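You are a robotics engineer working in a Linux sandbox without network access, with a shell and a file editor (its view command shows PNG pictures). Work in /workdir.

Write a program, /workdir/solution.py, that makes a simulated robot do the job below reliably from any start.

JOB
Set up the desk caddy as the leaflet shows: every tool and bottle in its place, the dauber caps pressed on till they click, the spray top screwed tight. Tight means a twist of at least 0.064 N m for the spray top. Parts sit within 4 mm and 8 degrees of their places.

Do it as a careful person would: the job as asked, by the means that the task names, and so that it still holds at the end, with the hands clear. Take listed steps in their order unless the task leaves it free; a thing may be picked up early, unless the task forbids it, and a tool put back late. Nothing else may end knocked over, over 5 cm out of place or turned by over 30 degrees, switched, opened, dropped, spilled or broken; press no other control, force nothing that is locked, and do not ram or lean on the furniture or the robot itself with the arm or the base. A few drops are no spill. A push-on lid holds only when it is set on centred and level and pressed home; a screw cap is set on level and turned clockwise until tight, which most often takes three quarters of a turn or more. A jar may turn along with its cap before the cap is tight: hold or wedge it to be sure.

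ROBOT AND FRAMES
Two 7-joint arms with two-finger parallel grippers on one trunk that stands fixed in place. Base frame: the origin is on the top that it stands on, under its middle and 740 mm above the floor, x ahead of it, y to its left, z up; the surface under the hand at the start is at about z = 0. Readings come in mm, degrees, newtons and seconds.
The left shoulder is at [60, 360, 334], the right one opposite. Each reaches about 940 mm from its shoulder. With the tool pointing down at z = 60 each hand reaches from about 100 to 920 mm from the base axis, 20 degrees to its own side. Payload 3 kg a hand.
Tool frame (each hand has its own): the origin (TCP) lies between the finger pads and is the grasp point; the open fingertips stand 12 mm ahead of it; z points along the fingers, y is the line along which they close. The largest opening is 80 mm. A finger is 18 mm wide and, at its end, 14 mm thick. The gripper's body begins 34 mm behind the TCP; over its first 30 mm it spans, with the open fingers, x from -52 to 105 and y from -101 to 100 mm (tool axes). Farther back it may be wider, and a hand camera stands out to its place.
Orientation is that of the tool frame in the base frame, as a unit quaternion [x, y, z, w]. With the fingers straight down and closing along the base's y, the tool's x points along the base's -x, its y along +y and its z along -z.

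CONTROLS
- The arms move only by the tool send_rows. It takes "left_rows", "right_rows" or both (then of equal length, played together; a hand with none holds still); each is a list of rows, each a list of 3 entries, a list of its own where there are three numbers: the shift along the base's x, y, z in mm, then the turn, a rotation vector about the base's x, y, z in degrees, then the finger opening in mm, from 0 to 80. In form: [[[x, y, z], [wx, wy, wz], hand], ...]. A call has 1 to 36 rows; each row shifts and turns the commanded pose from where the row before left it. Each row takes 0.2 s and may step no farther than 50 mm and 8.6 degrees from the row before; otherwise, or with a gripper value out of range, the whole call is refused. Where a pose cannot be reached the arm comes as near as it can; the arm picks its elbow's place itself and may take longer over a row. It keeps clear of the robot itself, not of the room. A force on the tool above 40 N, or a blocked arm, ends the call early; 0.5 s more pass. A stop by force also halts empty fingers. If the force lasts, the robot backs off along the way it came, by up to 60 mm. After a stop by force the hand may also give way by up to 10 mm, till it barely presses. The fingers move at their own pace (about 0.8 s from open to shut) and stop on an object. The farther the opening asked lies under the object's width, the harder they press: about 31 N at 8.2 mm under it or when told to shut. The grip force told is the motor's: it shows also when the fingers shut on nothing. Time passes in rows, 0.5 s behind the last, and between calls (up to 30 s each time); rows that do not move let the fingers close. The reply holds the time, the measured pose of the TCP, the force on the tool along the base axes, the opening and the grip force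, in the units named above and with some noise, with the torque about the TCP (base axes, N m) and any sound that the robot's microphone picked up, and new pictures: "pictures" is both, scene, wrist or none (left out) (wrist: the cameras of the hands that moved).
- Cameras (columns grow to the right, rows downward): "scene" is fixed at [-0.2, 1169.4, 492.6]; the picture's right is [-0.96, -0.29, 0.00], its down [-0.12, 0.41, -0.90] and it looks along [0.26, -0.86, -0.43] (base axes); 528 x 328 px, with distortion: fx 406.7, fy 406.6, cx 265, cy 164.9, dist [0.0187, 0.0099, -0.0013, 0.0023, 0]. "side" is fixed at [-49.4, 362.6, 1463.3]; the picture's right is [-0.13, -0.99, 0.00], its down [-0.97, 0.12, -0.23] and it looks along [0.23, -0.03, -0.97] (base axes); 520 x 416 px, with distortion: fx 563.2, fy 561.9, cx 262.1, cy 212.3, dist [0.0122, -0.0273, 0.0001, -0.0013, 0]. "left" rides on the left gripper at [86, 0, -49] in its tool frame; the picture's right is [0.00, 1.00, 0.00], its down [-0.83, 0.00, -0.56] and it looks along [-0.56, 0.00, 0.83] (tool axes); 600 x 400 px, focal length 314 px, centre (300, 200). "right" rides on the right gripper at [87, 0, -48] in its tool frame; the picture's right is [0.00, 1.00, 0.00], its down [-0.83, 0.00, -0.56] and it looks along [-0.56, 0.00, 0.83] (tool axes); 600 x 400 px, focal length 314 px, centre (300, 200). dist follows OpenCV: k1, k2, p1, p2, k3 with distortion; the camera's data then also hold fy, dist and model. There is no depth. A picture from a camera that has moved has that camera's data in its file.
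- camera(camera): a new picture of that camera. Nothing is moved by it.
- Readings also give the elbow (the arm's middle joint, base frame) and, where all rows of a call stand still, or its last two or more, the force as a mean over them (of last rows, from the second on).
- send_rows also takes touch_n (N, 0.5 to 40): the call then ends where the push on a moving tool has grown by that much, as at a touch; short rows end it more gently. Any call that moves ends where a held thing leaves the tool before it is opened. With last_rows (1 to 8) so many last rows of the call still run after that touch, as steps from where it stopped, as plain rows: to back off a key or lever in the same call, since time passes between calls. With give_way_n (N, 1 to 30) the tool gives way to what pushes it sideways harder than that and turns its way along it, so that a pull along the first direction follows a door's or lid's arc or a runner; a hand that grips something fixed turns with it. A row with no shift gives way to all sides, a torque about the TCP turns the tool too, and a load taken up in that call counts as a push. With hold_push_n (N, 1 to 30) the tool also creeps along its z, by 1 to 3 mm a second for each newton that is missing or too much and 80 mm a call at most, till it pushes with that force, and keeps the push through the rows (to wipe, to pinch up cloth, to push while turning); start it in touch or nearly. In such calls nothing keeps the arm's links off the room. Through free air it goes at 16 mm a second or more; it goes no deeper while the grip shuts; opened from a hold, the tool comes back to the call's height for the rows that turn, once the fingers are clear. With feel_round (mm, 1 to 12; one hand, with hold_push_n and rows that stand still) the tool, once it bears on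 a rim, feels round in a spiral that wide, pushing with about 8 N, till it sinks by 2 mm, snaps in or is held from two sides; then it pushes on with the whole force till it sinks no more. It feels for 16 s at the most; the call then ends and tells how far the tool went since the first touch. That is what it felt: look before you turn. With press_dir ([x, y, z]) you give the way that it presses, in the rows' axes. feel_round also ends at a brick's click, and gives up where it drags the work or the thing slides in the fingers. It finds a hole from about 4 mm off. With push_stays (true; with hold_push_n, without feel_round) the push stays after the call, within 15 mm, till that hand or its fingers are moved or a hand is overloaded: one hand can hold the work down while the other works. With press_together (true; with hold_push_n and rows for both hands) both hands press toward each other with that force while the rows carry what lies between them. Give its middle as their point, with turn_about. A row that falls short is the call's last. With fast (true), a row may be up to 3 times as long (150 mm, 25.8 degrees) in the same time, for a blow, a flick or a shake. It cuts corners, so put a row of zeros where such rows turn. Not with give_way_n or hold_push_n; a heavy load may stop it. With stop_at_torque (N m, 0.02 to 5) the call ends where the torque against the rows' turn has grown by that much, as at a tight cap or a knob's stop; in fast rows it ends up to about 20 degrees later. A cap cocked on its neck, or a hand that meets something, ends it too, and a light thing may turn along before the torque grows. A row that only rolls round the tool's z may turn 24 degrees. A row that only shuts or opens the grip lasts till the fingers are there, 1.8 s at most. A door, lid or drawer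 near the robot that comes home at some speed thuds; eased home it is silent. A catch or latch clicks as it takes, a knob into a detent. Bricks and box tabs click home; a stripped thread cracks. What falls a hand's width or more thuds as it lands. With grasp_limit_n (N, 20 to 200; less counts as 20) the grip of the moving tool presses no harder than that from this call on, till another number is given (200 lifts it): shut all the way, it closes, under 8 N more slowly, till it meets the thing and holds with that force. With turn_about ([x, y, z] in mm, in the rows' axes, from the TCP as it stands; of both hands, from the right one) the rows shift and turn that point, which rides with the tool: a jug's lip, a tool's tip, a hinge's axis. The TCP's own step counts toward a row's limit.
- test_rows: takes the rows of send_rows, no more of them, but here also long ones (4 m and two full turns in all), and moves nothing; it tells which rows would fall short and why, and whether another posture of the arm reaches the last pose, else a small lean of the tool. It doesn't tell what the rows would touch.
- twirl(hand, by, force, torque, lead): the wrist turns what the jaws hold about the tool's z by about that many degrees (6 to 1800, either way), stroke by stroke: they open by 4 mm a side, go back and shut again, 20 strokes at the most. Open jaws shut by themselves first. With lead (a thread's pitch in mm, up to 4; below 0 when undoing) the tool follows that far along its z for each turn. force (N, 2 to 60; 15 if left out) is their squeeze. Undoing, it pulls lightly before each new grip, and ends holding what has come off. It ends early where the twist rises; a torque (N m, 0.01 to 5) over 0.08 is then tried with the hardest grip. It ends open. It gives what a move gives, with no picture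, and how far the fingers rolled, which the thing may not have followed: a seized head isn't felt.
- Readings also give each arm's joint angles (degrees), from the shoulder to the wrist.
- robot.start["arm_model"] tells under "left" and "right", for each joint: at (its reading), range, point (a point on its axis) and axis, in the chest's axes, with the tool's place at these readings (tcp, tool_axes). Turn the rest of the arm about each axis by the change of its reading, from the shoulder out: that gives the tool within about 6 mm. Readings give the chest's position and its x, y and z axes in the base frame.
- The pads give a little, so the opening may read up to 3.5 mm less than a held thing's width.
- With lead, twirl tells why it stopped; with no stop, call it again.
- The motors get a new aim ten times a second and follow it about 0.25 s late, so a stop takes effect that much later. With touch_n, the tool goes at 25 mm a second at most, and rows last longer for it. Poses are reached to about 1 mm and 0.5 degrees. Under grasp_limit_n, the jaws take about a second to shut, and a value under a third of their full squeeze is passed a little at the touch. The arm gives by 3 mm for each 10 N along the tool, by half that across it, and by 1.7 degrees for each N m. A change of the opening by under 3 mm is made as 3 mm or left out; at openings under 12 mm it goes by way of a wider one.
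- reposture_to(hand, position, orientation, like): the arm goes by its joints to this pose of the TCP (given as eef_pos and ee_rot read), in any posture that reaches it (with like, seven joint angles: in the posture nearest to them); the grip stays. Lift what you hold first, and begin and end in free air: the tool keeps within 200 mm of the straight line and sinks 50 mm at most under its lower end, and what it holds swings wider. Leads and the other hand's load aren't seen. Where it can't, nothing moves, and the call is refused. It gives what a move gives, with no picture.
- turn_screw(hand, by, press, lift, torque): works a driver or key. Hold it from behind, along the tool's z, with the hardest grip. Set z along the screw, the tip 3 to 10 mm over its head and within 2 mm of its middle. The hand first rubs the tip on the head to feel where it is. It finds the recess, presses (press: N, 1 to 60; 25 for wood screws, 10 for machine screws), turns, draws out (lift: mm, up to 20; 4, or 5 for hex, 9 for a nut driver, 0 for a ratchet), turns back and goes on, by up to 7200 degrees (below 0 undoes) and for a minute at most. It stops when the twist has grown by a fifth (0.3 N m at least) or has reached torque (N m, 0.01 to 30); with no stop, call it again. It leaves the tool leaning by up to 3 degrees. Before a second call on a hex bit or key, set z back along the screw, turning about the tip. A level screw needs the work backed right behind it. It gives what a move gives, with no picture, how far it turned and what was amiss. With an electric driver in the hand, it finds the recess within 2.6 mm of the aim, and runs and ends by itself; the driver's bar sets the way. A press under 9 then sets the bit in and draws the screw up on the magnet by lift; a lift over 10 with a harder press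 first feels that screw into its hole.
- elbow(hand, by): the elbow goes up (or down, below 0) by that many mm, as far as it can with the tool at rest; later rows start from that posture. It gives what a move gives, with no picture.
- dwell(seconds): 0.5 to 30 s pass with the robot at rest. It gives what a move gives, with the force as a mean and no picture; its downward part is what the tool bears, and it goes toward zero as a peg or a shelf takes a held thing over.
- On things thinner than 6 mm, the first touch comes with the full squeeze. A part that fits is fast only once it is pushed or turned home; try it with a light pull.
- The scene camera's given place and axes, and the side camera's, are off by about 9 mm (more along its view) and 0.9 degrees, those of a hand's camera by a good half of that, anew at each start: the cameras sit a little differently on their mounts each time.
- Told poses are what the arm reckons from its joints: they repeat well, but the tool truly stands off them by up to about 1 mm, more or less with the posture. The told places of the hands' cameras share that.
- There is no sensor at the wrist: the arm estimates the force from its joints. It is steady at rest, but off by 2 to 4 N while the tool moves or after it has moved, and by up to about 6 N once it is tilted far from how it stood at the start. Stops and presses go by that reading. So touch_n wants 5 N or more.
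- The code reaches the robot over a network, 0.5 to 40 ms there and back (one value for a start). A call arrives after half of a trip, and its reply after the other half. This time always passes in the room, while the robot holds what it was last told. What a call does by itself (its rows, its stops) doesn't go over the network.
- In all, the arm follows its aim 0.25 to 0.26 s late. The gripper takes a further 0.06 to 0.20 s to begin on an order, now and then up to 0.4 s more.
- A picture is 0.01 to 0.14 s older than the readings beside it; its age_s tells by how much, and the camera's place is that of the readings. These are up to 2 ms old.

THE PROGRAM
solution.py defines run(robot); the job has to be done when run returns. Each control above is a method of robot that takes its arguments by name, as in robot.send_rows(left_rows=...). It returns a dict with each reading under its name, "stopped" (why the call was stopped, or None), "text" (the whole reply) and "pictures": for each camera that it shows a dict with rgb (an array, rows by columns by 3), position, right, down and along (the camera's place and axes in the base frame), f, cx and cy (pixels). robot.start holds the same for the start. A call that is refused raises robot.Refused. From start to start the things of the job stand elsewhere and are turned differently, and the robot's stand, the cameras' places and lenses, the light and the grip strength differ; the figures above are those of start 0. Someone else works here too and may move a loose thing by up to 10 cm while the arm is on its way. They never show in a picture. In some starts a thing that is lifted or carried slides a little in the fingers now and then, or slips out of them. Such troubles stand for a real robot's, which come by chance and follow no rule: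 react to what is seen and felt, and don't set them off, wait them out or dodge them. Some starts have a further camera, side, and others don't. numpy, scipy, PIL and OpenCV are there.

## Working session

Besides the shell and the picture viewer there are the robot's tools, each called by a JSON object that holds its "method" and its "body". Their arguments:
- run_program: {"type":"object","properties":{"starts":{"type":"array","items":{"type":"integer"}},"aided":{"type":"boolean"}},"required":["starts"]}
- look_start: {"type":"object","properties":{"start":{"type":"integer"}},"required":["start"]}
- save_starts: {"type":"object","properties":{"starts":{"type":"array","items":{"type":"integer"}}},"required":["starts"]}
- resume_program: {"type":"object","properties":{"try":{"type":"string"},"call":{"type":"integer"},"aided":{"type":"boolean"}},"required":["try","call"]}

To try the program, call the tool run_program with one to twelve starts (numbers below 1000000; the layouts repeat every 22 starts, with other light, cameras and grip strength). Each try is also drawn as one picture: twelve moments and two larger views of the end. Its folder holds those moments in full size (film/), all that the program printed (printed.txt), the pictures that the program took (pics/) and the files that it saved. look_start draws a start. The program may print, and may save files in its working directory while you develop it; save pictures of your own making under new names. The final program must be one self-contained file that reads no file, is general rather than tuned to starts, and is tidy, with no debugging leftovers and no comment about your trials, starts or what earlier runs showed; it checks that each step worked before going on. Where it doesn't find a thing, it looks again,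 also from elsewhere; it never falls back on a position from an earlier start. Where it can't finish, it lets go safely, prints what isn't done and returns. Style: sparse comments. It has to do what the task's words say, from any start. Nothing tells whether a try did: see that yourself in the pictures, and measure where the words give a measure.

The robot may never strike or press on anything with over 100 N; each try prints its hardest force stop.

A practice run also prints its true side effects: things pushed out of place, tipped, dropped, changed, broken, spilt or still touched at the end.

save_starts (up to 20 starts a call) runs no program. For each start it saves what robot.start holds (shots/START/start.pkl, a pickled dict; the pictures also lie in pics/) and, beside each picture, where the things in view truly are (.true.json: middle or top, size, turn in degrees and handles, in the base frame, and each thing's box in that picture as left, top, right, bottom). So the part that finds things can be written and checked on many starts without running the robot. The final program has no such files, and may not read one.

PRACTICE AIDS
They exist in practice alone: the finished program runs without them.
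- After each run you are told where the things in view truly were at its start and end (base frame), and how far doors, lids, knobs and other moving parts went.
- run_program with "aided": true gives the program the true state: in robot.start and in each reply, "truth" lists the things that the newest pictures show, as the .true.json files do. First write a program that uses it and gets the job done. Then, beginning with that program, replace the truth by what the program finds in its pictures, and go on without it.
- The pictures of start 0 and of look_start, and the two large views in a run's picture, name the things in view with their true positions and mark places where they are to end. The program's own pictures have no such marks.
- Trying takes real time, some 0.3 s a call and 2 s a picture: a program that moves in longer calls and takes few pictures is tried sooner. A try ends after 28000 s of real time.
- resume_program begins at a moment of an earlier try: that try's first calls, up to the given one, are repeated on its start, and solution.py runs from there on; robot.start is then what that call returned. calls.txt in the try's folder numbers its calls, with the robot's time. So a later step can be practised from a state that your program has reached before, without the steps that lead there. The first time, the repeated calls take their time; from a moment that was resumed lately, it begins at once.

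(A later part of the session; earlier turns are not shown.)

```bash
cd /workdir && wc -l src/*.py && ls dev && ls tries 2>/dev/null | tail -5; ls
```

```text
   207 src/10_kin.py
   266 src/20_shapes.py
   313 src/30_vision.py
   195 src/40_world.py
   249 src/50_arm.py
   491 src/60_plan.py
    53 src/70_pilot.py
   236 src/75_lookout.py
   390 src/80_job.py
  2400 total
acc_a.pkl
base0.py
build.py
cal0.py
cal2.pkl
calls.py
ed.py
ev.py
exp1.py
exp10.py
exp11.py
exp2.py
exp3.py
exp4.py
exp5.py
exp6.py
exp7.py
exp8.py
exp9.py
exp_meas.py
exp_survey.py
fake.py
fitcol.py
fitcol2.py
fitcol3.py
geo.py
hl.py
hooks.py
ins.py
kin0.py
lg.py
mkfound.py
mosaic.py
ortho.py
pickerr.py
pv.py
rec.py
sb.py
scr.py
slides.py
st.py
survey_acc.pkl
sv.py
t_cal.py
t_cup.py
t_cup2.py
t_fing.py
t_near.py
t_one.py
t_own.py
t_plan.py
t_rack.py
t_ref.py
t_ref2.py
t_rel.py
t_route.py
t_search.py
t_seeds.py
t_shape.py
t_shove.py
t_stock.py
t_stuck.py
t_why.py
t_world.py
tab.py
top.py
tr.py
tune.py
tune_caddy.py
v.py
dev
pics
runs
shots
solution.py
src
start0
view
```

```bash
cd /workdir && cat src/50_arm.py src/60_plan.py
```

```text
# ---------------------------------------------------------------- arms

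# Boxes in the tool's frame; a finger's y counts outward from its pad.
FINGER = np.array([((-9, 0, -4), (9, 14.5, 12)), ((-10, 0, -12), (10, 18, -4)), ((-10, 0, -20), (10, 22, -12)),
                   ((-11, 2, -34), (11, 27, -20))], float)
PALM = np.array([((-21, -102, -50), (21, 102, -34)), ((-26, -102, -75), (26, 102, -50)),
                 ((-32, -102, -105), (32, 102, -75)), ((-52, -18, -86), (-20, 18, -42)),
                 ((82, -16, -54), (99, 16, -46)), ((72, -16, -64), (106, 16, -54)), ((72, -16, -88), (111, 16, -64)),
                 ((20, -8, -100), (75, 8, -60))], float)
FINGER_OUTLINE = np.array([(side * x, y, z) for side in (-1, 1) for x, y, z in (
    (9, 0, 12), (9, 14, 12), (9, 0, -6), (11, 20, -6), (12, 4, -30), (15, 60, -34))], float)
EYE = Pose((86, 0, -49), ry(-34.2))

Station = namedtuple("Station", "cost tool posture strain")
Grip = namedtuple("Grip", "pose width opening cost")


class Setback(Exception):
    """A step that didn't go as planned."""


class Impasse(Setback):
    """A step that won't go better if it is tried again."""


class NoWay(Setback):
    """A move that wasn't begun."""


class Bump(Setback):
    """The hand or its load met something at this place."""

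    def __init__(self, arm):
        super().__init__(f"the {arm.name} hand met something")
        self.place = arm.pose.p


class Dropped(Setback):
    def __init__(self, arm):
        super().__init__(f"it slipped out of the {arm.name} hand")
        self.arm = arm


def finger_boxes(opening):
    one = FINGER + (0, opening / 2, 0)
    return np.vstack([one, np.sort(one * (1, -1, 1), axis=1)])


def within(boxes, points, margin):
    points = points[..., None, :]
    return ((points > boxes[:, 0] - margin) & (points < boxes[:, 1] + margin)).all(-1).any(-1)


def box_cloud(boxes, step):
    clouds = []
    for low, high in boxes:
        axes = [np.linspace(a, b, int(np.ceil((b - a) / step)) + 1) for a, b in zip(low, high)]
        grid = np.stack(np.meshgrid(*axes), -1).reshape(-1, 3)
        clouds.append(grid[((grid == low) | (grid == high)).any(1)])
    cloud = np.vstack(clouds)
    return cloud[~within(boxes, cloud, -0.5)].astype(np.float32)


@cache
def finger_cloud(opening):
    return box_cloud(finger_boxes(opening), 9)


PALM_CLOUD = box_cloud(PALM, 14)


def grip_at(shape, pose, width, cost):
    """A grip whose opening also lets the fingers rise past a round thing's head."""
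    body = shape.parts[0]
    head = 0 if shape.order else 2 * body.half[body.z > pose.p[2]].max(initial=0)
    return Grip(pose, width, min(80, 2 * round(max(width + 10, head + 5, 16) / 2)), cost)


def backed(tool, by):
    return tool.shifted(-by * tool.R[:, 2])


class Arm:
    def __init__(self, name, robot, readings):
        self.name, self.robot, self.readings = name, robot, readings
        self.chain = Chain(robot.start["arm_model"][name], np.array(robot.start["chest position"]))
        self.camera, self.opening = Camera(), 80.0
        self.held = self.hold = self.taken = self.slid = None
        self.heard, self.trail, self.balks = "", [], 0
        self.side = np.sign(self.chain.shoulder[1])
        self.berth, self.far_berth = (self.station_towards(bearing * self.side) for bearing in (70, 150))

    def station_towards(self, bearing):
        tool = Pose(self.chain.shoulder * (1, 1, 0) + rz(bearing) @ (420, 0, 380), tool_axes(bearing))
        return Station(0.0, tool, self.chain.postures(tool.p[None], tool.R[None])[0][0, 0], 0.0)

    def reading(self, name):
        return np.array(self.readings[f"{self.name}_{name}"], float)

    @property
    def pose(self):
        return Pose(self.reading("eef_pos"), Rotation.from_quat(self.reading("ee_rot")).as_matrix())

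    @property
    def posture(self):
        return self.reading("joint angles")

    @property
    def width(self):
        return float(self.reading("width"))

    def at(self, station):
        return norm(self.pose.p - station.tool.p) < 30

    @property
    def parked(self):
        return self.at(self.berth) or self.at(self.far_berth)

    def load(self):
        """Points over what it holds, and over where that may have slid to, in the tool's frame."""
        holds = (self.hold, self.slid or self.hold) if self.held else ()
        return np.vstack([np.zeros((0, 3)), *(hold(self.held.shape.points[::25]) for hold in holds)])

    def cloud(self, opening=None):
        """Points over the hand and its load, with the fingers as they are and at this opening."""
        widths = {round(self.width), round(self.width if opening is None else opening)}
        return np.vstack([PALM_CLOUD, *map(finger_cloud, widths), self.load()]).astype(np.float32)

    def screens(self):
        """The corners of each box that the hand is made of."""
        boxes = np.vstack([PALM, finger_boxes(self.width)])
        return [self.pose(list(product(*box.T))) for box in boxes]

    def sees(self, point):
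        x, y, z = (self.pose @ EYE).inv()(point)
        return abs(x) < 0.55 * z and abs(y) < 0.85 * z

    def call(self, control, **arguments):
        reply = getattr(self.robot, control)(**arguments)
        self.readings.update(reply)
        self.heard += str(reply.get("heard", ""))
        if self.held:
            self.held.pose = self.pose @ self.hold
        return reply

    def rows(self, start, pose, mm, degrees=8.0):
        n = steps_between(start, pose, mm, degrees)
        return [[((pose.p - start.p) / n).tolist(), (rotvec(pose.R @ start.R.T) / n).tolist(), self.opening]] * n

    def still(self, count):
        return [[[0, 0, 0], [0, 0, 0], self.opening]] * count

    def send(self, rows, pictures=None, **options):
        for first in range(0, len(rows), 36):
            wanted = {"pictures": pictures} if pictures and first + 36 >= len(rows) else {}
            reply = self.call("send_rows", **{f"{self.name}_rows": rows[first:first + 36]}, **wanted, **options)
            if reply["stopped"]:
                break
        self.mind_load(reply)
        return reply

    def mind_load(self, reply):
        if self.held and "left the tool" in (reply["stopped"] or ""):
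            raise Dropped(self)

    def can_glide(self, *path):
        rows = [row for a, b in zip([self.pose, *path], path) for row in self.rows(a, b, 900, 90)]
        return "fall short" not in self.robot.test_rows(**{f"{self.name}_rows": rows})["text"]

    def glide(self, *path, mm=40.0, opening=None, look=False):
        """Moves through free air, with a new opening after the first leg; gives the camera's view there if asked."""
        rows = []
        for a, b in zip([self.pose, *path], path):
            rows += self.rows(a, b, mm)
            self.trail.append((a, None))
            self.opening = self.opening if opening is None else opening
        reply = self.send(rows + self.still(2 * look), "wrist" if look else None)
        if reply["stopped"]:
            raise Bump(self)
        if path and norm(self.pose.p - path[-1].p) > 8:
            self.send(self.rows(path[-1], self.pose.raised(5), mm))
            raise Bump(self)
        return self.view(reply) if look else None

    def retrace(self):
        """Goes back along its trail."""
        for by_rows, stops in groupby(self.trail[::-1], lambda stop: stop[1] is None):
            if by_rows:
                self.glide(*(tool for tool, _ in stops))
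            elif not all(self.swing(*stop) for stop in stops):
                return

    def look(self):
        return self.glide(look=True)

    def view(self, reply):
        fingers = [self.pose((FINGER_OUTLINE + (0, self.width / 2, 0)) * (1, side, 1)) for side in (-1, 1)]
        view = View(reply["pictures"][self.name], self.camera, fingers)
        view.tool = self.pose
        return view

    def feel(self, *legs, force=8.0):
        """Goes to each (pose, mm a row) till it touches something; tells whether it did."""
        starts = [self.pose, *(pose for pose, _ in legs)]
        rows = [row for start, (pose, mm) in zip(starts, legs) for row in self.rows(start, pose, mm, 2)]
        return bool(self.send(rows + self.still(1), touch_n=force)["stopped"])

    def push(self, rows, force, **options):
        return self.send(rows, hold_push_n=force, press_dir=[0, 0, -1], **options)

    def set_fingers(self, opening):
        self.opening = float(np.clip(opening, 0, 80))
        self.send(self.still(1))

    def grasp(self, thing, hold, width):
        """Shuts the fingers on a thing that should be at this pose in the tool's frame."""
        self.set_fingers(0)
        if not width - 5 < self.width < width + 4:
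            raise Setback(f"the {self.name} hand shut to {self.width:.0f} mm, not {width:.0f}")
        level = rz(heading(self.pose.R[:, 1]) - 90)
        self.held, self.hold, self.taken = thing, hold, (hold, Pose(R=self.pose.R.T @ level))
        self.heard, self.slid, self.balks, thing.host = "", None, 0, None

    def grip(self):
        return grip_at(self.held.shape, self.hold.inv(), self.width + 0.5, 0.0)

    def ease(self):
        """Takes the push off the tool."""
        for _ in range(3):
            force = self.reading("contact_force")[2]
            if force > 5:
                self.send([[[0, 0, 0.22 * (force - 2)], [0, 0, 0], self.opening]] * 2)

    def let_go(self, opening):
        self.held = None
        self.set_fingers(opening)

    def swing(self, tool, posture):
        start = self.pose, self.posture
        try:
            reply = self.call("reposture_to", hand=self.name, position=tool.p.tolist(), like=posture.tolist(),
                              orientation=Rotation.from_matrix(tool.R).as_quat().tolist())
        except self.robot.Refused:
            return False
        self.trail.append(start)
        self.mind_load(reply)
        if reply["stopped"]:
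            raise Bump(self)
        return True
# ---------------------------------------------------------------- planning

Route = namedtuple("Route", "cost station rise swings sink")
Pick = namedtuple("Pick", "cost arm grip stations")

TOOLS = (*CUP_HOLES, "ruler", "creaser")
# heights at which a thing may be gripped, the best first, and headings of the hand
HOLDS = {
    **{name: ((55, 63, 48), (0,)) for name in DAUBERS},
    "spritz bottle": ((51, 57, 80, 75, 42), (0,)), "mister": ((66, 76, 54), (0,)), "scrubber": ((46, 39), (0,)),
    "dome brush": ((38,), (0,)), "cap": ((14, 9.5), (0,)), "spray top": ((13.5, 8), (0,)),
    "cup": ((62, 52), (0, 180, 20, -20, 160, 200, 40, -40, 140, 220)), "divider": ((68, 56), (0,)),
    "glue pen": ((88, 94, 102, 108, 60, 45, 37), (0,)), "detail brush": ((88, 94, 102, 60, 45, 37), (0,)),
    "mop brush": ((88, 94, 104, 116, 70, 50, 37), (0,)), "ruler": ((80, 60, 120, 134, 42, 24), (90, 270, 0, 180)),
    "creaser": ((80, 60, 100, 106, 42, 24), (90, 270, 0, 180)),
}
# how far from upright a thing rights itself when it is let go
RIGHTING = {"spray top": 28, "cap": 28}
REST_COST, LAY_COST, PASS_COST = 12.0, 34.0, 9.0
MEETING_GAP, HOVER, FAR_COST = 120, 24, 2.0
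BARE = Relief(np.zeros(GRID_SIZE, np.float32))


def make_grip(shape, pose, cost=0.0, firm=True):
    """The grip with the tool at this pose in the thing's frame, or None if the hand doesn't fit round it there."""
    points = pose.inv()(shape.points[::3])
    x, y, z = abs(points[:, 0]), abs(points[:, 1]), points[:, 2]
    pads = (x < 9) & (z > -6) & (z < 12)
    if not pads.any() or within(PALM, points[z < -30], 3).any():
        return None
    width = 2 * y[pads].max()
    touched = shape.points[::3][pads & (2 * y > width - 1.2)]
    if firm and (np.ptp(touched[:, 2]) < 4 or (2 * y[(x < 11) & (z < 0)] > width + 2).any()):
        return None
    return grip_at(shape, pose, width, cost)


@cache
def grips_of(kind):
    shape, (heights, spins) = SHAPES[kind], HOLDS[kind]
    shifts = [(0, 0, 0), (0, 4, 1), (0, 8, 3)]
    if shape.height < 40:
        shifts += [(aside, back, price + 4) for _, back, price in shifts for aside in (-5, 5)]
    grips = []
    for (rank, height), spin, lean in product(enumerate(heights), spins, np.arange(-90, 91, 7.5)):
        for aside, back, price in shifts + [(0, 11, 8)] * int(abs(lean) == 90):
            pose = Pose(UP * height, tool_axes(spin, lean)).nudged((aside, 0, -back, 0, 0, 0))
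            price += rank / 3 + abs(lean) / (60 if kind in TOOLS else 18) + 1.5 * bool(lean % 15) + (spin % 90 > 0)
            grips.append(make_grip(shape, pose, price))
    if shape.height < 40:
        grips += [make_grip(shape, Pose(shape.centre, tool_axes(0, 90) @ rz(roll)).nudged((0, 0, -5, 0, 0, 0)), 10, False)
                  for roll in (90, -90)]
    return sorted(filter(None, grips), key=lambda grip: grip.cost)


def spins_of(thing):
    """The turns about its own axis that leave a thing as it was."""
    return rz(np.arange(0, 360, 15.0 if thing.shape.order == 0 else 180.0 if thing.kind == "divider" else 360.0))


def levelled(thing, pose):
    """The same pose, with a round thing spun so that its x lies level."""
    if thing.shape.order or pose.tilt() < 20:
        return pose
    return Pose(pose.p, rz(heading(pose.R[:, 2]) + 90) @ rx(pose.tilt()))


def hover_over(thing, pose, grip):
    """How far the hand has to rise from a grip for its fingertips to be above the thing."""
    return float(np.clip(pose(thing.shape.corners)[:, 2].max() + 20 - pose(grip.pose.p)[2], 20, 60))


def alike(p, R, tool):
    return (norm(p - tool.p) < 20) & ((R * tool.R).sum((-1, -2)) > 2.86)


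def ball_gaps(a, b, mine, theirs):
    gaps = norm(a[:, mine, None] - b[:, None, theirs]) - BALL_RADII[mine, None] - BALL_RADII[theirs]
    return gaps.min((1, 2))


def hands_fit(one, other):
    """Whether two hands can have these grips at once, and come and go."""
    if not -0.75 < one.pose.R[:, 2] @ other.pose.R[:, 2] < 0.55:
        return False
    for a, b in ((one, other), (other, one)):
        cloud = (a.pose.inv() @ b.pose)(np.vstack([PALM_CLOUD, finger_cloud(b.opening)])[::2])
        if within(np.vstack([PALM, finger_boxes(a.opening)]), cloud, 14).any():
            return False
    return True


class Planner:
    def __init__(self, world, arms):
        self.world, self.arms = world, arms
        self.barred = []

    def other(self, arm):
        return next(other for other in self.arms if other is not arm)

    def free_arms(self):
        return [arm for arm in self.arms if not arm.held]

    def room(self, p, R, opening, relief):
        """The price of the narrowest gap between the hand at each pose and what stands around."""
        cost, k = np.full(len(p), np.inf), np.flatnonzero(R[:, 2, 2] < 0.1)
        axes, origin = R.transpose(0, 2, 1).astype(np.float32), p[:, None].astype(np.float32)
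        for margin, price in ((2, 8), (4, 3), (8, 1), (14, 0)):
            for cloud, side, above in ((finger_cloud(opening), margin, 0.4 + margin / 20), (PALM_CLOUD, margin + 4, margin + 2)):
                points = cloud @ axes[k] + origin[k]
< truncated lines 360-499 >
...hare)
                    needs = [((relief.height(around + p[:, None], margin) - around[..., 2]).max() + 22, price)
                             for margin, price in ((24, 0), (8, 2), (4, 5))]
                    price, cruise = min((price + need / 60, need) for need, price in needs)
                    if cruise < 480:
                        p[:, 2] = np.maximum(p[:, 2], cruise)
                        cost = station.cost - station.strain + price + abs(sweep) / 150 + abs(bulge) / 120
                        across = [Pose(*pose) for pose in zip(p, R)]
                        routes.append(Route(cost, station, [across[0], *across, across[-1], goal.raised(hover)], (), ()))
                        paths.append([start.towards(across[0], 0.5), *across,
                                      *(across[-1].towards(goal, s) for s in (0.35, 0.7, 1))])
        if not routes:
            return []
        q, strain = np.tile(arm.posture, (len(routes), 1)), []
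        for poses in zip(*paths):
            q, ok = arm.chain.solve(q, np.array([a.p for a in poses]), np.array([a.R for a in poses]), 4)
            strain.append(self.strain(arm, q, relief, self.other(arm).posture) + np.where(ok, 0, np.inf))
        strain = 0.7 * strain[-1] + 0.3 * np.max(strain, 0)
        return [route._replace(cost=route.cost + s) for route, s in zip(routes, strain) if np.isfinite(s)]

    def clear_swings(self, arm, a, b, cloud, relief, level):
        """Which of the straight ways by the joints, from the postures a to b, keep clear and keep the load so level."""
        a, b = np.broadcast_arrays(np.atleast_2d(a), np.atleast_2d(b))
        k, up = np.arange(len(a)), arm.pose.R[2]
        for share in np.arange(1, 23) * 14 % 23 / 23:
            if len(k):
                q = a[k] + share * (b - a)[k]
                p, R = arm.chain.tool(q)
                points = cloud @ R.transpose(0, 2, 1) + p[:, None]
                clear = (points[..., 2] - relief.height(points, 24) > 40).all(1) & (R[:, 2] @ up > level)
                k = k[clear & np.isfinite(self.strain(arm, q, relief, self.other(arm).posture))]
        return np.isin(np.arange(len(a)), k)

    def perches(self, arm, pose, posture, cloud, relief):
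        """Ways by rows from this pose to several heights, straight up or else aside and leaning, with their last posture."""
        outward = unit((pose.p - arm.chain.shoulder) * (1, 1, 0))
        heights = np.unique(np.maximum(pose.p[2], (170, 240, 300, 360, 420)))
        asides = [out * outward for out in (0, 70, 150, -90)] + [rz(way) @ outward * 200 for way in (45, -45, 0)]
        bends = [(0, 0), (50, 0), *product((0, 40), (20, -20, 40, -40))]
        lift, lean, end = map(np.array, zip(*((*bend, pose.at_height(z).p + aside)
                                              for bend, z, aside in product(bends, heights, asides))))
        q, k, knee = np.tile(posture, (len(end), 1)), np.arange(len(end)), pose.p + lift[:, None] * UP
        for share in (0, 0.1, 0.2, 0.35, 0.5, 0.75, 1):
            p, R = (knee + share * (end - knee))[k], turn(np.cross(outward, UP), share * lean[k]) @ pose.R
            q[k], ok = arm.chain.solve(q[k], p, R, 4)
            points = cloud @ R.transpose(0, 2, 1) + p[:, None]
            ok &= (points[..., 2] > relief.height(points, 8) + 8).all(1) | (norm((p - pose.p)[:, :2]) + abs(share * lean[k]) < 1)
            ok &= np.isfinite(self.strain(arm, q[k], relief, self.other(arm).posture))
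            k = k[ok | (norm(end - pose.p) + lift < 1)[k]]
        first = {end[i, 2]: i for i in k[::-1]}
        return [([Pose(knee[i], pose.R), Pose(end[i], turn(np.cross(outward, UP), lean[i]) @ pose.R)], q[i])
                for _, i in sorted(first.items())]

    def swings(self, arm, a, b, cloud, relief, level, straight):
        """Postures by way of which the arm gets from one to another, or None."""
        def clear(one, other):
            return self.clear_swings(arm, one, other, cloud, relief, level)

        if straight:
            return [b] if clear(a, b)[0] else None
        u = DICE.random((2, 160, 1))
        vias = a + (1.2 * u[0] - 0.1) * (b - a)
        raised = vias * (1, 0, 0, 0, 0, 0, 1) + (0, -20, 0, 135, 0, 65, 0) + np.outer(vias[:, 2], (0.7, 0, 0, 0, 0, 0, 0))
        vias += np.sqrt(u[1]) * (raised - vias) + DICE.normal(0, 10, vias.shape)
        vias = vias[arm.chain.slack(vias) > 8]
        first, last = vias[clear(a, vias)], vias[clear(vias, b)]
        ways = [[via, b] for via in first[clear(first, b)]]
        if not ways and len(first) and len(last):
            first, last = DICE.choice(first, 200), DICE.choice(last, 200)
            ways = [[one, other, b] for one, other, ok in zip(first, last, clear(first, last)) if ok]
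        return min(ways, key=lambda way: norm(np.diff([a, *way], axis=0)).sum(), default=None)

    def high_route(self, arm, rises, station, hover, cloud, relief, roundabout):
        """A way by the joints, above everything, which ends in the station's own posture."""
        pairs = product(rises, self.perches(arm, station.tool.raised(hover), station.posture, cloud, relief))
        pairs = sorted(pairs, key=lambda pair: sum(abs(path[-1].p[2] - 250) for path, _ in pair))
        for straight in (True, False)[roundabout:]:
            for (rise, a), (sink, b) in pairs if straight else pairs[::-max(1, len(pairs) // 3)]:
                upright = min(pose.R[2] @ arm.pose.R[2] for pose in (rise[-1], sink[-1]))
                way = self.swings(arm, a, b, cloud, relief, min(0.6, upright - 0.3) if arm.held else -2, straight)
                if way:
                    stops = [stop for leg in pairwise([a, *way]) for stop in arm.chain.hops(*leg)]
                    cost = station.cost + (10 if arm.held else 4) + len(stops)
                    return Route(cost, station, rise, stops, [*sink[::-1], station.tool.raised(hover)])
        return None

    def routes(self, arm, stations, hover, opening, roundabout, swinging):
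        relief, cloud, now = self.world.relief(arm.held), arm.cloud(opening)[::2], arm.pose.R
        near = sorted(stations, key=lambda s: s.cost + norm(rotvec(s.tool.R @ now.T)) / 120)[:5 if swinging else 30]
        routes, rises = self.low_routes(arm, near, hover, cloud, relief), None
        for station in stations[:3 * swinging]:
            if station.cost + 5 < min((route.cost for route in routes), default=np.inf) or roundabout:
                rises = rises or self.perches(arm, arm.pose, arm.posture, cloud, relief)
                routes += filter(None, [self.high_route(arm, rises, station, hover, cloud, relief, roundabout)])
        return sorted(routes, key=lambda route: route.cost)


class Errand:
    """The ways of bringing one thing to its seat: straight, from hand to hand, or with a rest on the desk.

    Without a seat, the thing only goes to a free spot."""

    def __init__(self, planner, thing, seat=None, relief=None):
        self.planner, self.thing, self.seat = planner, thing, seat
        self.relief = relief or planner.world.relief(thing)
        self.grips = grips_of(thing.kind)
        self.known = {}

    def recall(self, key, work):
            self.known[key] = work()

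    def seatings(self, arm, grip):
        askew = grip.pose.R[2, 2] > -0.98 or norm(grip.pose.p[:2]) > 3
        if not self.seat or (self.thing.kind == "spray top" and askew):
            return []
        return self.recall((arm.name, grip), lambda: self.planner.stations_for(
            arm, self.thing, self.seat, grip, self.relief, SEATS[self.thing.name].depth + HOVER))

    def seating_cost(self, arm, grip):
        stations = self.seatings(arm, grip)
        return stations[0].cost if stations else np.inf

    def takers(self, arm, relayed=False):
        """The grips that this arm can take the thing over with, to seat it or to hand it back, with their cost."""
        def priced():
            if relayed:
                grips = [grip for grip in self.grips if grip.cost < 3.6 and abs(grip.pose.R[2, 2]) < 0.1]
                costs = [self.passing_cost(arm, grip, False) for grip in grips]
            else:
                grips = [grip for grip in self.grips if grip.cost < 5.5]
                costs = [self.seating_cost(arm, grip) for grip in grips]
            pairs = [(grip.cost + cost, grip) for grip, cost in zip(grips, costs) if np.isfinite(cost)]
            return sorted(pairs, key=lambda pair: pair[0])[:60]

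        return self.recall((arm.name, relayed), priced)

    def passes(self, arm, grip, relays=True):
        """Grips for the other hand to take the thing over with, the best first."""
        for relayed in (False, True)[:1 + relays] if self.seat and self.thing.kind in TOOLS else ():
            for (cost, taker), spin in product(self.takers(self.planner.other(arm), relayed), spins_of(self.thing)[::3]):
                turned = taker._replace(pose=Pose(R=spin) @ taker.pose)
                if hands_fit(grip, turned):
                    yield cost + PASS_COST, turned

    def passing_cost(self, arm, grip, relays=True):
        return next(self.passes(arm, grip, relays), (np.inf,))[0]

    def rest_poses(self):
        """Poses over the origin in which the thing may be put down, with their cost and the pose that it ends in."""
        shape, slant = self.thing.shape, RIGHTING.get(self.thing.kind, 0)
        poses = [(REST_COST if tilt == 0 else LAY_COST, shape.resting(tilt), shape.resting(tilt)) for tilt in shape.rests]
        poses += [(REST_COST + tilt / 10, shape.resting(tilt), shape.resting(0)) for tilt in (slant / 2, slant) if slant]
        if self.thing.kind == "divider":
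            return []
        return sorted(poses, key=lambda pose: pose[0])

    def rest_choices(self, grip):
        choices = []
        for cost, pose, end in self.rest_poses():
            R = pose.R @ spins_of(self.thing)
            p, R = pose.p + R @ grip.pose.p, R @ grip.pose.R
            room = self.planner.room(p, R, grip.opening, BARE) + np.where(abs(R[:, 2, 1]) > 0.3, np.inf, 0)
            if np.isfinite(room).any():
                choices.append((cost + room.min(), pose, end))
        return sorted(choices, key=lambda choice: choice[0])

    def resting_cost(self, grip):
        return min((choice[0] for choice in self.rest_choices(grip)), default=np.inf)

    def freedom(self):
        """How far each cell of the desk is from the nearest other thing."""
        return cv2.distanceTransform((self.relief.widened[0] == 0).astype(np.uint8), cv2.DIST_L2, 3) * CELL

    def free_spots(self):
        """Places on the desk with room around them, the best first."""
        spots = np.mgrid[160:560:20, -600:800:20, 0:1].reshape(3, -1).T.astype(float)
        room = self.freedom()[cells(spots)] - self.thing.shape.reach
        way = norm(spots - self.thing.centre * (1, 1, 0)) + norm(spots - self.planner.world["caddy"].pose.p)
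        cost = np.where(room > 20, np.maximum(0, 110 - room) / 10 + way / 300, np.inf)
        while np.isfinite(cost).any():
            spot = spots[cost.argmin()]
            yield spot
            cost[norm(spots - spot) < 70] = np.inf

    def rest(self, arm, grip):
        """Stations for putting the thing down so that it can go on from there, with its pose then, or None."""
        options = []
        for (_, pose, end), spot in product(self.rest_choices(grip)[:2], islice(self.free_spots(), 10)):
            for yaw in (0,) if pose.tilt() < 1 and not self.thing.shape.order else range(0, 360, 45):
                at = flat_pose(*spot, yaw)
                stations = self.planner.stations_for(arm, self.thing, at @ pose, grip, self.relief, 40, True)
                if stations:
                    options.append((stations[0].cost + len(options) / 6, stations, at @ pose, at @ end))
            if len(options) > 30:
                break
        best = np.inf, None
        for cost, stations, pose, end in sorted(options, key=lambda option: option[0])[:12]:
            if cost + 2 < best[0]:
                cost += min(self.pick(end, end.tilt() > 20).cost, 200) if self.seat else 0
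                best = min(best, (cost, (stations, pose)), key=lambda option: option[0])
        return best[1]

    def pick_stations(self, arm, pose, grip):
        return self.planner.stations_for(arm, self.thing, pose, grip, self.relief, hover_over(self.thing, pose, grip), True)

    def pick(self, supposed=None, relays=True):
        """The arm, the grip and the stations with which the best whole way begins, from its pose or a supposed one."""
        pose = levelled(self.thing, supposed or self.thing.pose)
        best, options = Pick(np.inf, None, None, []), []
        for grip, arm in product(self.grips, self.planner.arms if supposed else self.planner.free_arms()):
            cost = grip.cost + 0.7 * arm.parked
            stations = self.pick_stations(arm, pose, grip) if cost < best.cost - 1 else None
            if stations:
                options.append(Pick(cost + stations[0].cost, arm, grip, stations))
                onward = self.seating_cost(arm, grip) if self.seat else self.resting_cost(grip) - REST_COST
                best = min(best, options[-1]._replace(cost=options[-1].cost + onward), key=lambda pick: pick.cost)
        for option in sorted(options, key=lambda pick: pick.cost)[:60] if relays and self.seat else ():
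            if option.cost + PASS_COST + 3 < best.cost:
                onward = min(self.resting_cost(option.grip), self.passing_cost(option.arm, option.grip))
                best = min(best, option._replace(cost=option.cost + onward), key=lambda pick: pick.cost)
        return best

    def within_reach(self):
        pose = levelled(self.thing, self.thing.pose)
        return any(self.pick_stations(arm, pose, grip) for grip, arm in product(self.grips, self.planner.arms))

    def shove(self):
        """An arm, its stations and the shift that push the thing to where a hand gets at it, or None."""
        thing, free, options = self.thing, self.freedom(), []
        points = thing.pose(thing.shape.points[::10])
        for way, length in product(rz(np.arange(0, 360, 15.0))[:, :, 0], (40, 80, 120)):
            swept = points + way * np.linspace(8, length + 15, 12)[:, None, None]
            if (swept[..., 2] > self.relief.height(swept) - 1.5).all():
                rolls = norm(np.cross(way, thing.pose.R[:, 2])) * (thing.pose.tilt() > 20 and not thing.shape.order)
                options.append((4 * rolls + length / 40 - min(free[cells(swept[-1])].min(), 60) / 15, length * way))
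        for (_, shift), arm in product(sorted(options, key=lambda option: option[0]), self.planner.free_arms()):
            stations = self.planner.push_points(arm, thing, shift)
            if stations and self.pick(thing.pose.shifted(shift - 7 * unit(shift))).arm:
                return arm, stations, shift
        return None
```

```bash
cd /workdir && sed -n 105,255p src/60_plan.py
```

```text
        """The price of the narrowest gap between the hand at each pose and what stands around."""
        cost, k = np.full(len(p), np.inf), np.flatnonzero(R[:, 2, 2] < 0.1)
        axes, origin = R.transpose(0, 2, 1).astype(np.float32), p[:, None].astype(np.float32)
        for margin, price in ((2, 8), (4, 3), (8, 1), (14, 0)):
            for cloud, side, above in ((finger_cloud(opening), margin, 0.4 + margin / 20), (PALM_CLOUD, margin + 4, margin + 2)):
                points = cloud @ axes[k] + origin[k]
                k = k[(points[..., 2] - relief.height(points, side) > above).all(1)]
            cost[k] = price
        return cost

    def crowding(self, arm, balls, beside, hands_meet=False):
        """The price of being near the other arm in this posture."""
        theirs, every = self.other(arm).chain.balls(beside[None]), BALL_LINKS >= 0
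        gap = np.minimum(ball_gaps(balls, theirs, (BALL_LINKS >= 3) & ~IN_HAND, every),
                         ball_gaps(balls, theirs, IN_HAND, ~IN_HAND if hands_meet else every))
        return np.where(gap > 18, np.maximum(0, 65 - gap) / 8 + 4 * (gap < 42), np.inf)

    def strain(self, arm, q, relief, beside=None, hands_meet=False):
        """The price of each posture for being near a joint's end, the room or the other arm, parked if not beside it."""
        other, balls = self.other(arm), arm.chain.balls(q)
        gap = ball_gaps(balls, balls, BALL_LINKS >= 5, BALL_LINKS <= 2)
        for size, margin in ((BALL_RADII < 50, 54), (BALL_RADII >= 50, 66)):
            k = size & (BALL_LINKS >= 4) & ~IN_HAND
            gap = np.minimum(gap, (balls[:, k, 2] - 0.9 * BALL_RADII[k] - relief.height(balls[:, k], margin)).min(1))
        slack = arm.chain.slack(q)
        cost = self.crowding(arm, balls, other.berth.posture if beside is None else beside, hands_meet)
        k = np.flatnonzero((cost > FAR_COST) & (beside is None))
        cost[k] = np.minimum(cost[k], FAR_COST + self.crowding(arm, balls[k], other.far_berth.posture))
        cost += np.maximum(0, 20 - slack) / 6 + np.maximum(0, 40 - gap) / 12 + abs(q[:, 2]) / 150
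        cost += np.maximum(0, abs(q[:, 4]) - 100) / 20
        return np.where((slack > 2) & (gap > 5), cost, np.inf)

    def stations(self, arm, p, R, opening, relief, rise, cost=0.0, beside=None):
        """Those of the tool's poses that the arm can take and rise from, by their index, the best first."""
        cost = cost + self.room(p, R, opening, relief)
        for barred_arm, tool in self.barred:
            cost[(barred_arm is arm) & alike(p, R, tool)] = np.inf
        k = np.flatnonzero(np.isfinite(cost) & (norm(p - 150 * R[:, :, 2] - arm.chain.shoulder) < 830))
        if not len(k):
            return {}
        q, ok = arm.chain.postures(p[k], R[k])
        k, q = np.repeat(k, ok.sum(1)), q[ok]
        if not len(k):
            return {}
        high, ok = arm.chain.solve(q, p[k] + rise * UP, R[k], 5)
        strain = np.maximum(*(self.strain(arm, v, relief, beside) for v in (q, high))) + np.where(ok, 0, np.inf)
        best = {}
        for i in np.argsort(cost[k] + strain):
            if np.isfinite(strain[i]):
                best.setdefault(k[i], Station(cost[k[i]] + strain[i], Pose(p[k[i]], R[k[i]]), q[i], strain[i]))
        return best

    def stations_for(self, arm, thing, pose, grip, relief, rise, level=False):
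        R = pose.R @ spins_of(thing)
        p, R = pose.p + R @ grip.pose.p, R @ grip.pose.R
        cost = np.where(abs(R[:, 2, 1]) > 0.3, np.inf, 6 * abs(R[:, 2, 1])) if level else 0.0
        return list(self.stations(arm, p, R, grip.opening, relief, rise, cost).values())

    def viewpoints(self, arm, target, distances, taken=(), alone=True):
        """Stations from which the hand's camera looks at a point, unlike the views already taken.

        distances: the best and the farthest. If the arm isn't alone, it looks past the other from the side."""
        other, u = self.other(arm), DICE.uniform(-1, 1, (500, 5))
        R = tool_axes(180 * u[:, 0], 28 + 60 * u[:, 1])
        aside = u[:, 2:4] ** 3 * (0.25, 0.4)
        ray = np.einsum("nij,nj->ni", R @ EYE.R, unit(np.c_[aside, np.ones(len(u))]))
        far = np.interp(u[:, 4] ** 2, (0, 1), distances)
        eye, slant = target - far[:, None] * ray, np.degrees(np.arccos(-ray[:, 2]))
        cost = abs(slant - (0 if alone else 50)) / 25 + (far - distances[0]) / 60 + 4 * norm(aside)
        for view in taken:
            cost += 6 * np.exp(-(norm(ray - unit(target - view.pose.p)) / 0.55) ** 2)
        relief = self.world.relief(other.held)
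        cost += 6 * relief.hides(np.tile(target + 15 * UP, (len(u), 1)), eye)
        if not alone:
            offsets = other.chain.balls(other.posture[None])[0] - target
            along = np.clip(-ray @ offsets.T, 0, far[:, None])
            gap = (norm(offsets + along[..., None] * ray[:, None]) - BALL_RADII).min(1)
            cost += np.where(gap > 0, np.maximum(0, 40 - gap) / 10, np.inf)
        relief, beside = Relief(relief.widened[0] + 25), None if alone else other.posture
        return list(self.stations(arm, eye - R @ EYE.p, R, 80, relief, 10, cost, beside).values())

    def press_points(self, arm, top):
        """Stations with the shut fingertips on a point."""
        yaw, lean = (v.ravel() for v in np.meshgrid(np.arange(0, 360, 15.0), (0.0, 15.0, -15.0, 30.0, -30.0)))
        R = tool_axes(yaw, lean)
        p = top - np.einsum("nij,nj->ni", R, np.c_[-9 * np.sign(lean), 0 * lean, 12 + 0 * lean])
        return list(self.stations(arm, p + 3 * UP, R, 0, self.world.relief(), 20, abs(lean) / 4).values())

    def push_points(self, arm, thing, shift):
        """Stations with the shut fingertips behind a thing, from which they can push it along by this shift."""
        way, points = unit(shift), thing.pose(thing.shape.corners)
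        spin, lean = (v.ravel() for v in np.meshgrid(np.arange(0, 360, 30.0), np.arange(-45, 46, 15.0)))
        R = tool_axes(heading(way) + spin, lean)
        tips = finger_cloud(0) @ R.transpose(0, 2, 1)
        z = points[:, 2].min() + 2.5 - tips[..., 2].min(1)
        ahead = np.where(tips[..., 2] + z[:, None] < points[:, 2].max() + 3, tips @ way, -np.inf).max(1)
        rear = thing.centre + way * (((points - thing.centre) @ way).min() - 7)
        p = (rear - ahead[:, None] * way - 8 * R[:, :, 2]) * (1, 1, 0) + z[:, None] * UP
        p -= way * np.maximum(0, -8 * R[:, :, 2] @ way)[:, None]
        others, cost = self.world.relief(thing), abs(lean) / 15 + 2.0 * (spin % 90 > 0)
        cost += np.max([self.room(p + share * shift, R, 0, others) for share in (0.25, 0.5, 0.75)], 0)
        ends = self.stations(arm, p + shift, R, 0, others, 40, cost)
        cost = np.array([ends[k].cost if k in ends else np.inf for k in range(len(p))])
        return list(self.stations(arm, p, R, 0, self.world.relief(), 40, cost).values())

    def meeting(self, giver, grip, taken, back):
        """Stations in the air for a hand-over, each that far back along its fingers, or None."""
        taker, relief = self.other(giver), self.world.relief(giver.held)
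        a, b = grip.pose.R[:, 2], taken.pose.R[:, 2]
        own = np.c_[unit(np.cross(a + b, a - b)), unit(b - a), unit(a + b)]
        u = DICE.uniform(-1, 1, (240, 6))
        R = rz(90 * (giver.side - 1) + 50 * u[:, 0]) @ ry(60 * u[:, 1]) @ rx(25 * u[:, 2]) @ DOWN @ own.T
        p = (430, 0, 290) + (90, 130, 90) * u[:, 3:] - R @ (grip.pose.p + taken.pose.p) / 2
        load = giver.held.shape.points[::60] @ R.transpose(0, 2, 1) + p[:, None]
        cost = np.where((load[..., 2] > relief.height(load, 24) + 50).all(1), u[:, 5], np.inf)
        ends = []
        for arm, tool in ((giver, grip.pose), (taker, taken.pose)):
            ends.append(self.stations(arm, p + R @ tool.p, R @ tool.R, 80, relief, 10, cost))
            cost = np.where(np.isin(np.arange(len(p)), list(ends[0])), 0, np.inf)
        for k in sorted(ends[1], key=lambda k: ends[0][k].cost + ends[1][k].cost)[:20]:
            pair = []
            for arm, mine, theirs in ((giver, ends[0][k], ends[1][k]), (taker, ends[1][k], ends[0][k])):
                tool = backed(mine.tool, back)
                q, ok = arm.chain.solve(mine.posture[None], tool.p[None], tool.R[None], 8)
                strain = self.strain(arm, np.vstack([mine.posture, q]), relief, theirs.posture, True).max()
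                if ok[0] and strain < 4 and not any(x is arm and norm(t.p - tool.p) < 8 for x, t in self.barred):
                    pair.append(Station(0.0, tool, q[0], 0.0))
            if len(pair) == 2:
                return pair
        return None

    def low_routes(self, arm, stations, hover, cloud, relief):
        """Ways by rows, no higher than need be."""
        start, share = arm.pose, np.linspace(0, 1, 13)
        routes, paths = [], []
        for station in stations:
            goal = station.tool
            short = twist(goal.R @ start.R.T)
            for sweep in (short, short - 360 * np.sign(short)):
                if abs(sweep) > 300:
                    continue
                R = rz(sweep * share) @ rotmat(share[:, None] * rotvec(rz(-sweep) @ goal.R @ start.R.T)) @ start.R
                around = cloud @ R.transpose(0, 2, 1)
                for bulge in (0, 90, 200, -90):
                    p = start.p + share[:, None] * (goal.raised(hover).p - start.p)
                    p[:, 0] += bulge * np.sin(np.pi * share)
                    needs = [((relief.height(around + p[:, None], margin) - around[..., 2]).max() + 22, price)
                             for margin, price in ((24, 0), (8, 2), (4, 5))]
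                    price, cruise = min((price + need / 60, need) for need, price in needs)
                    if cruise < 480:
                        p[:, 2] = np.maximum(p[:, 2], cruise)
```

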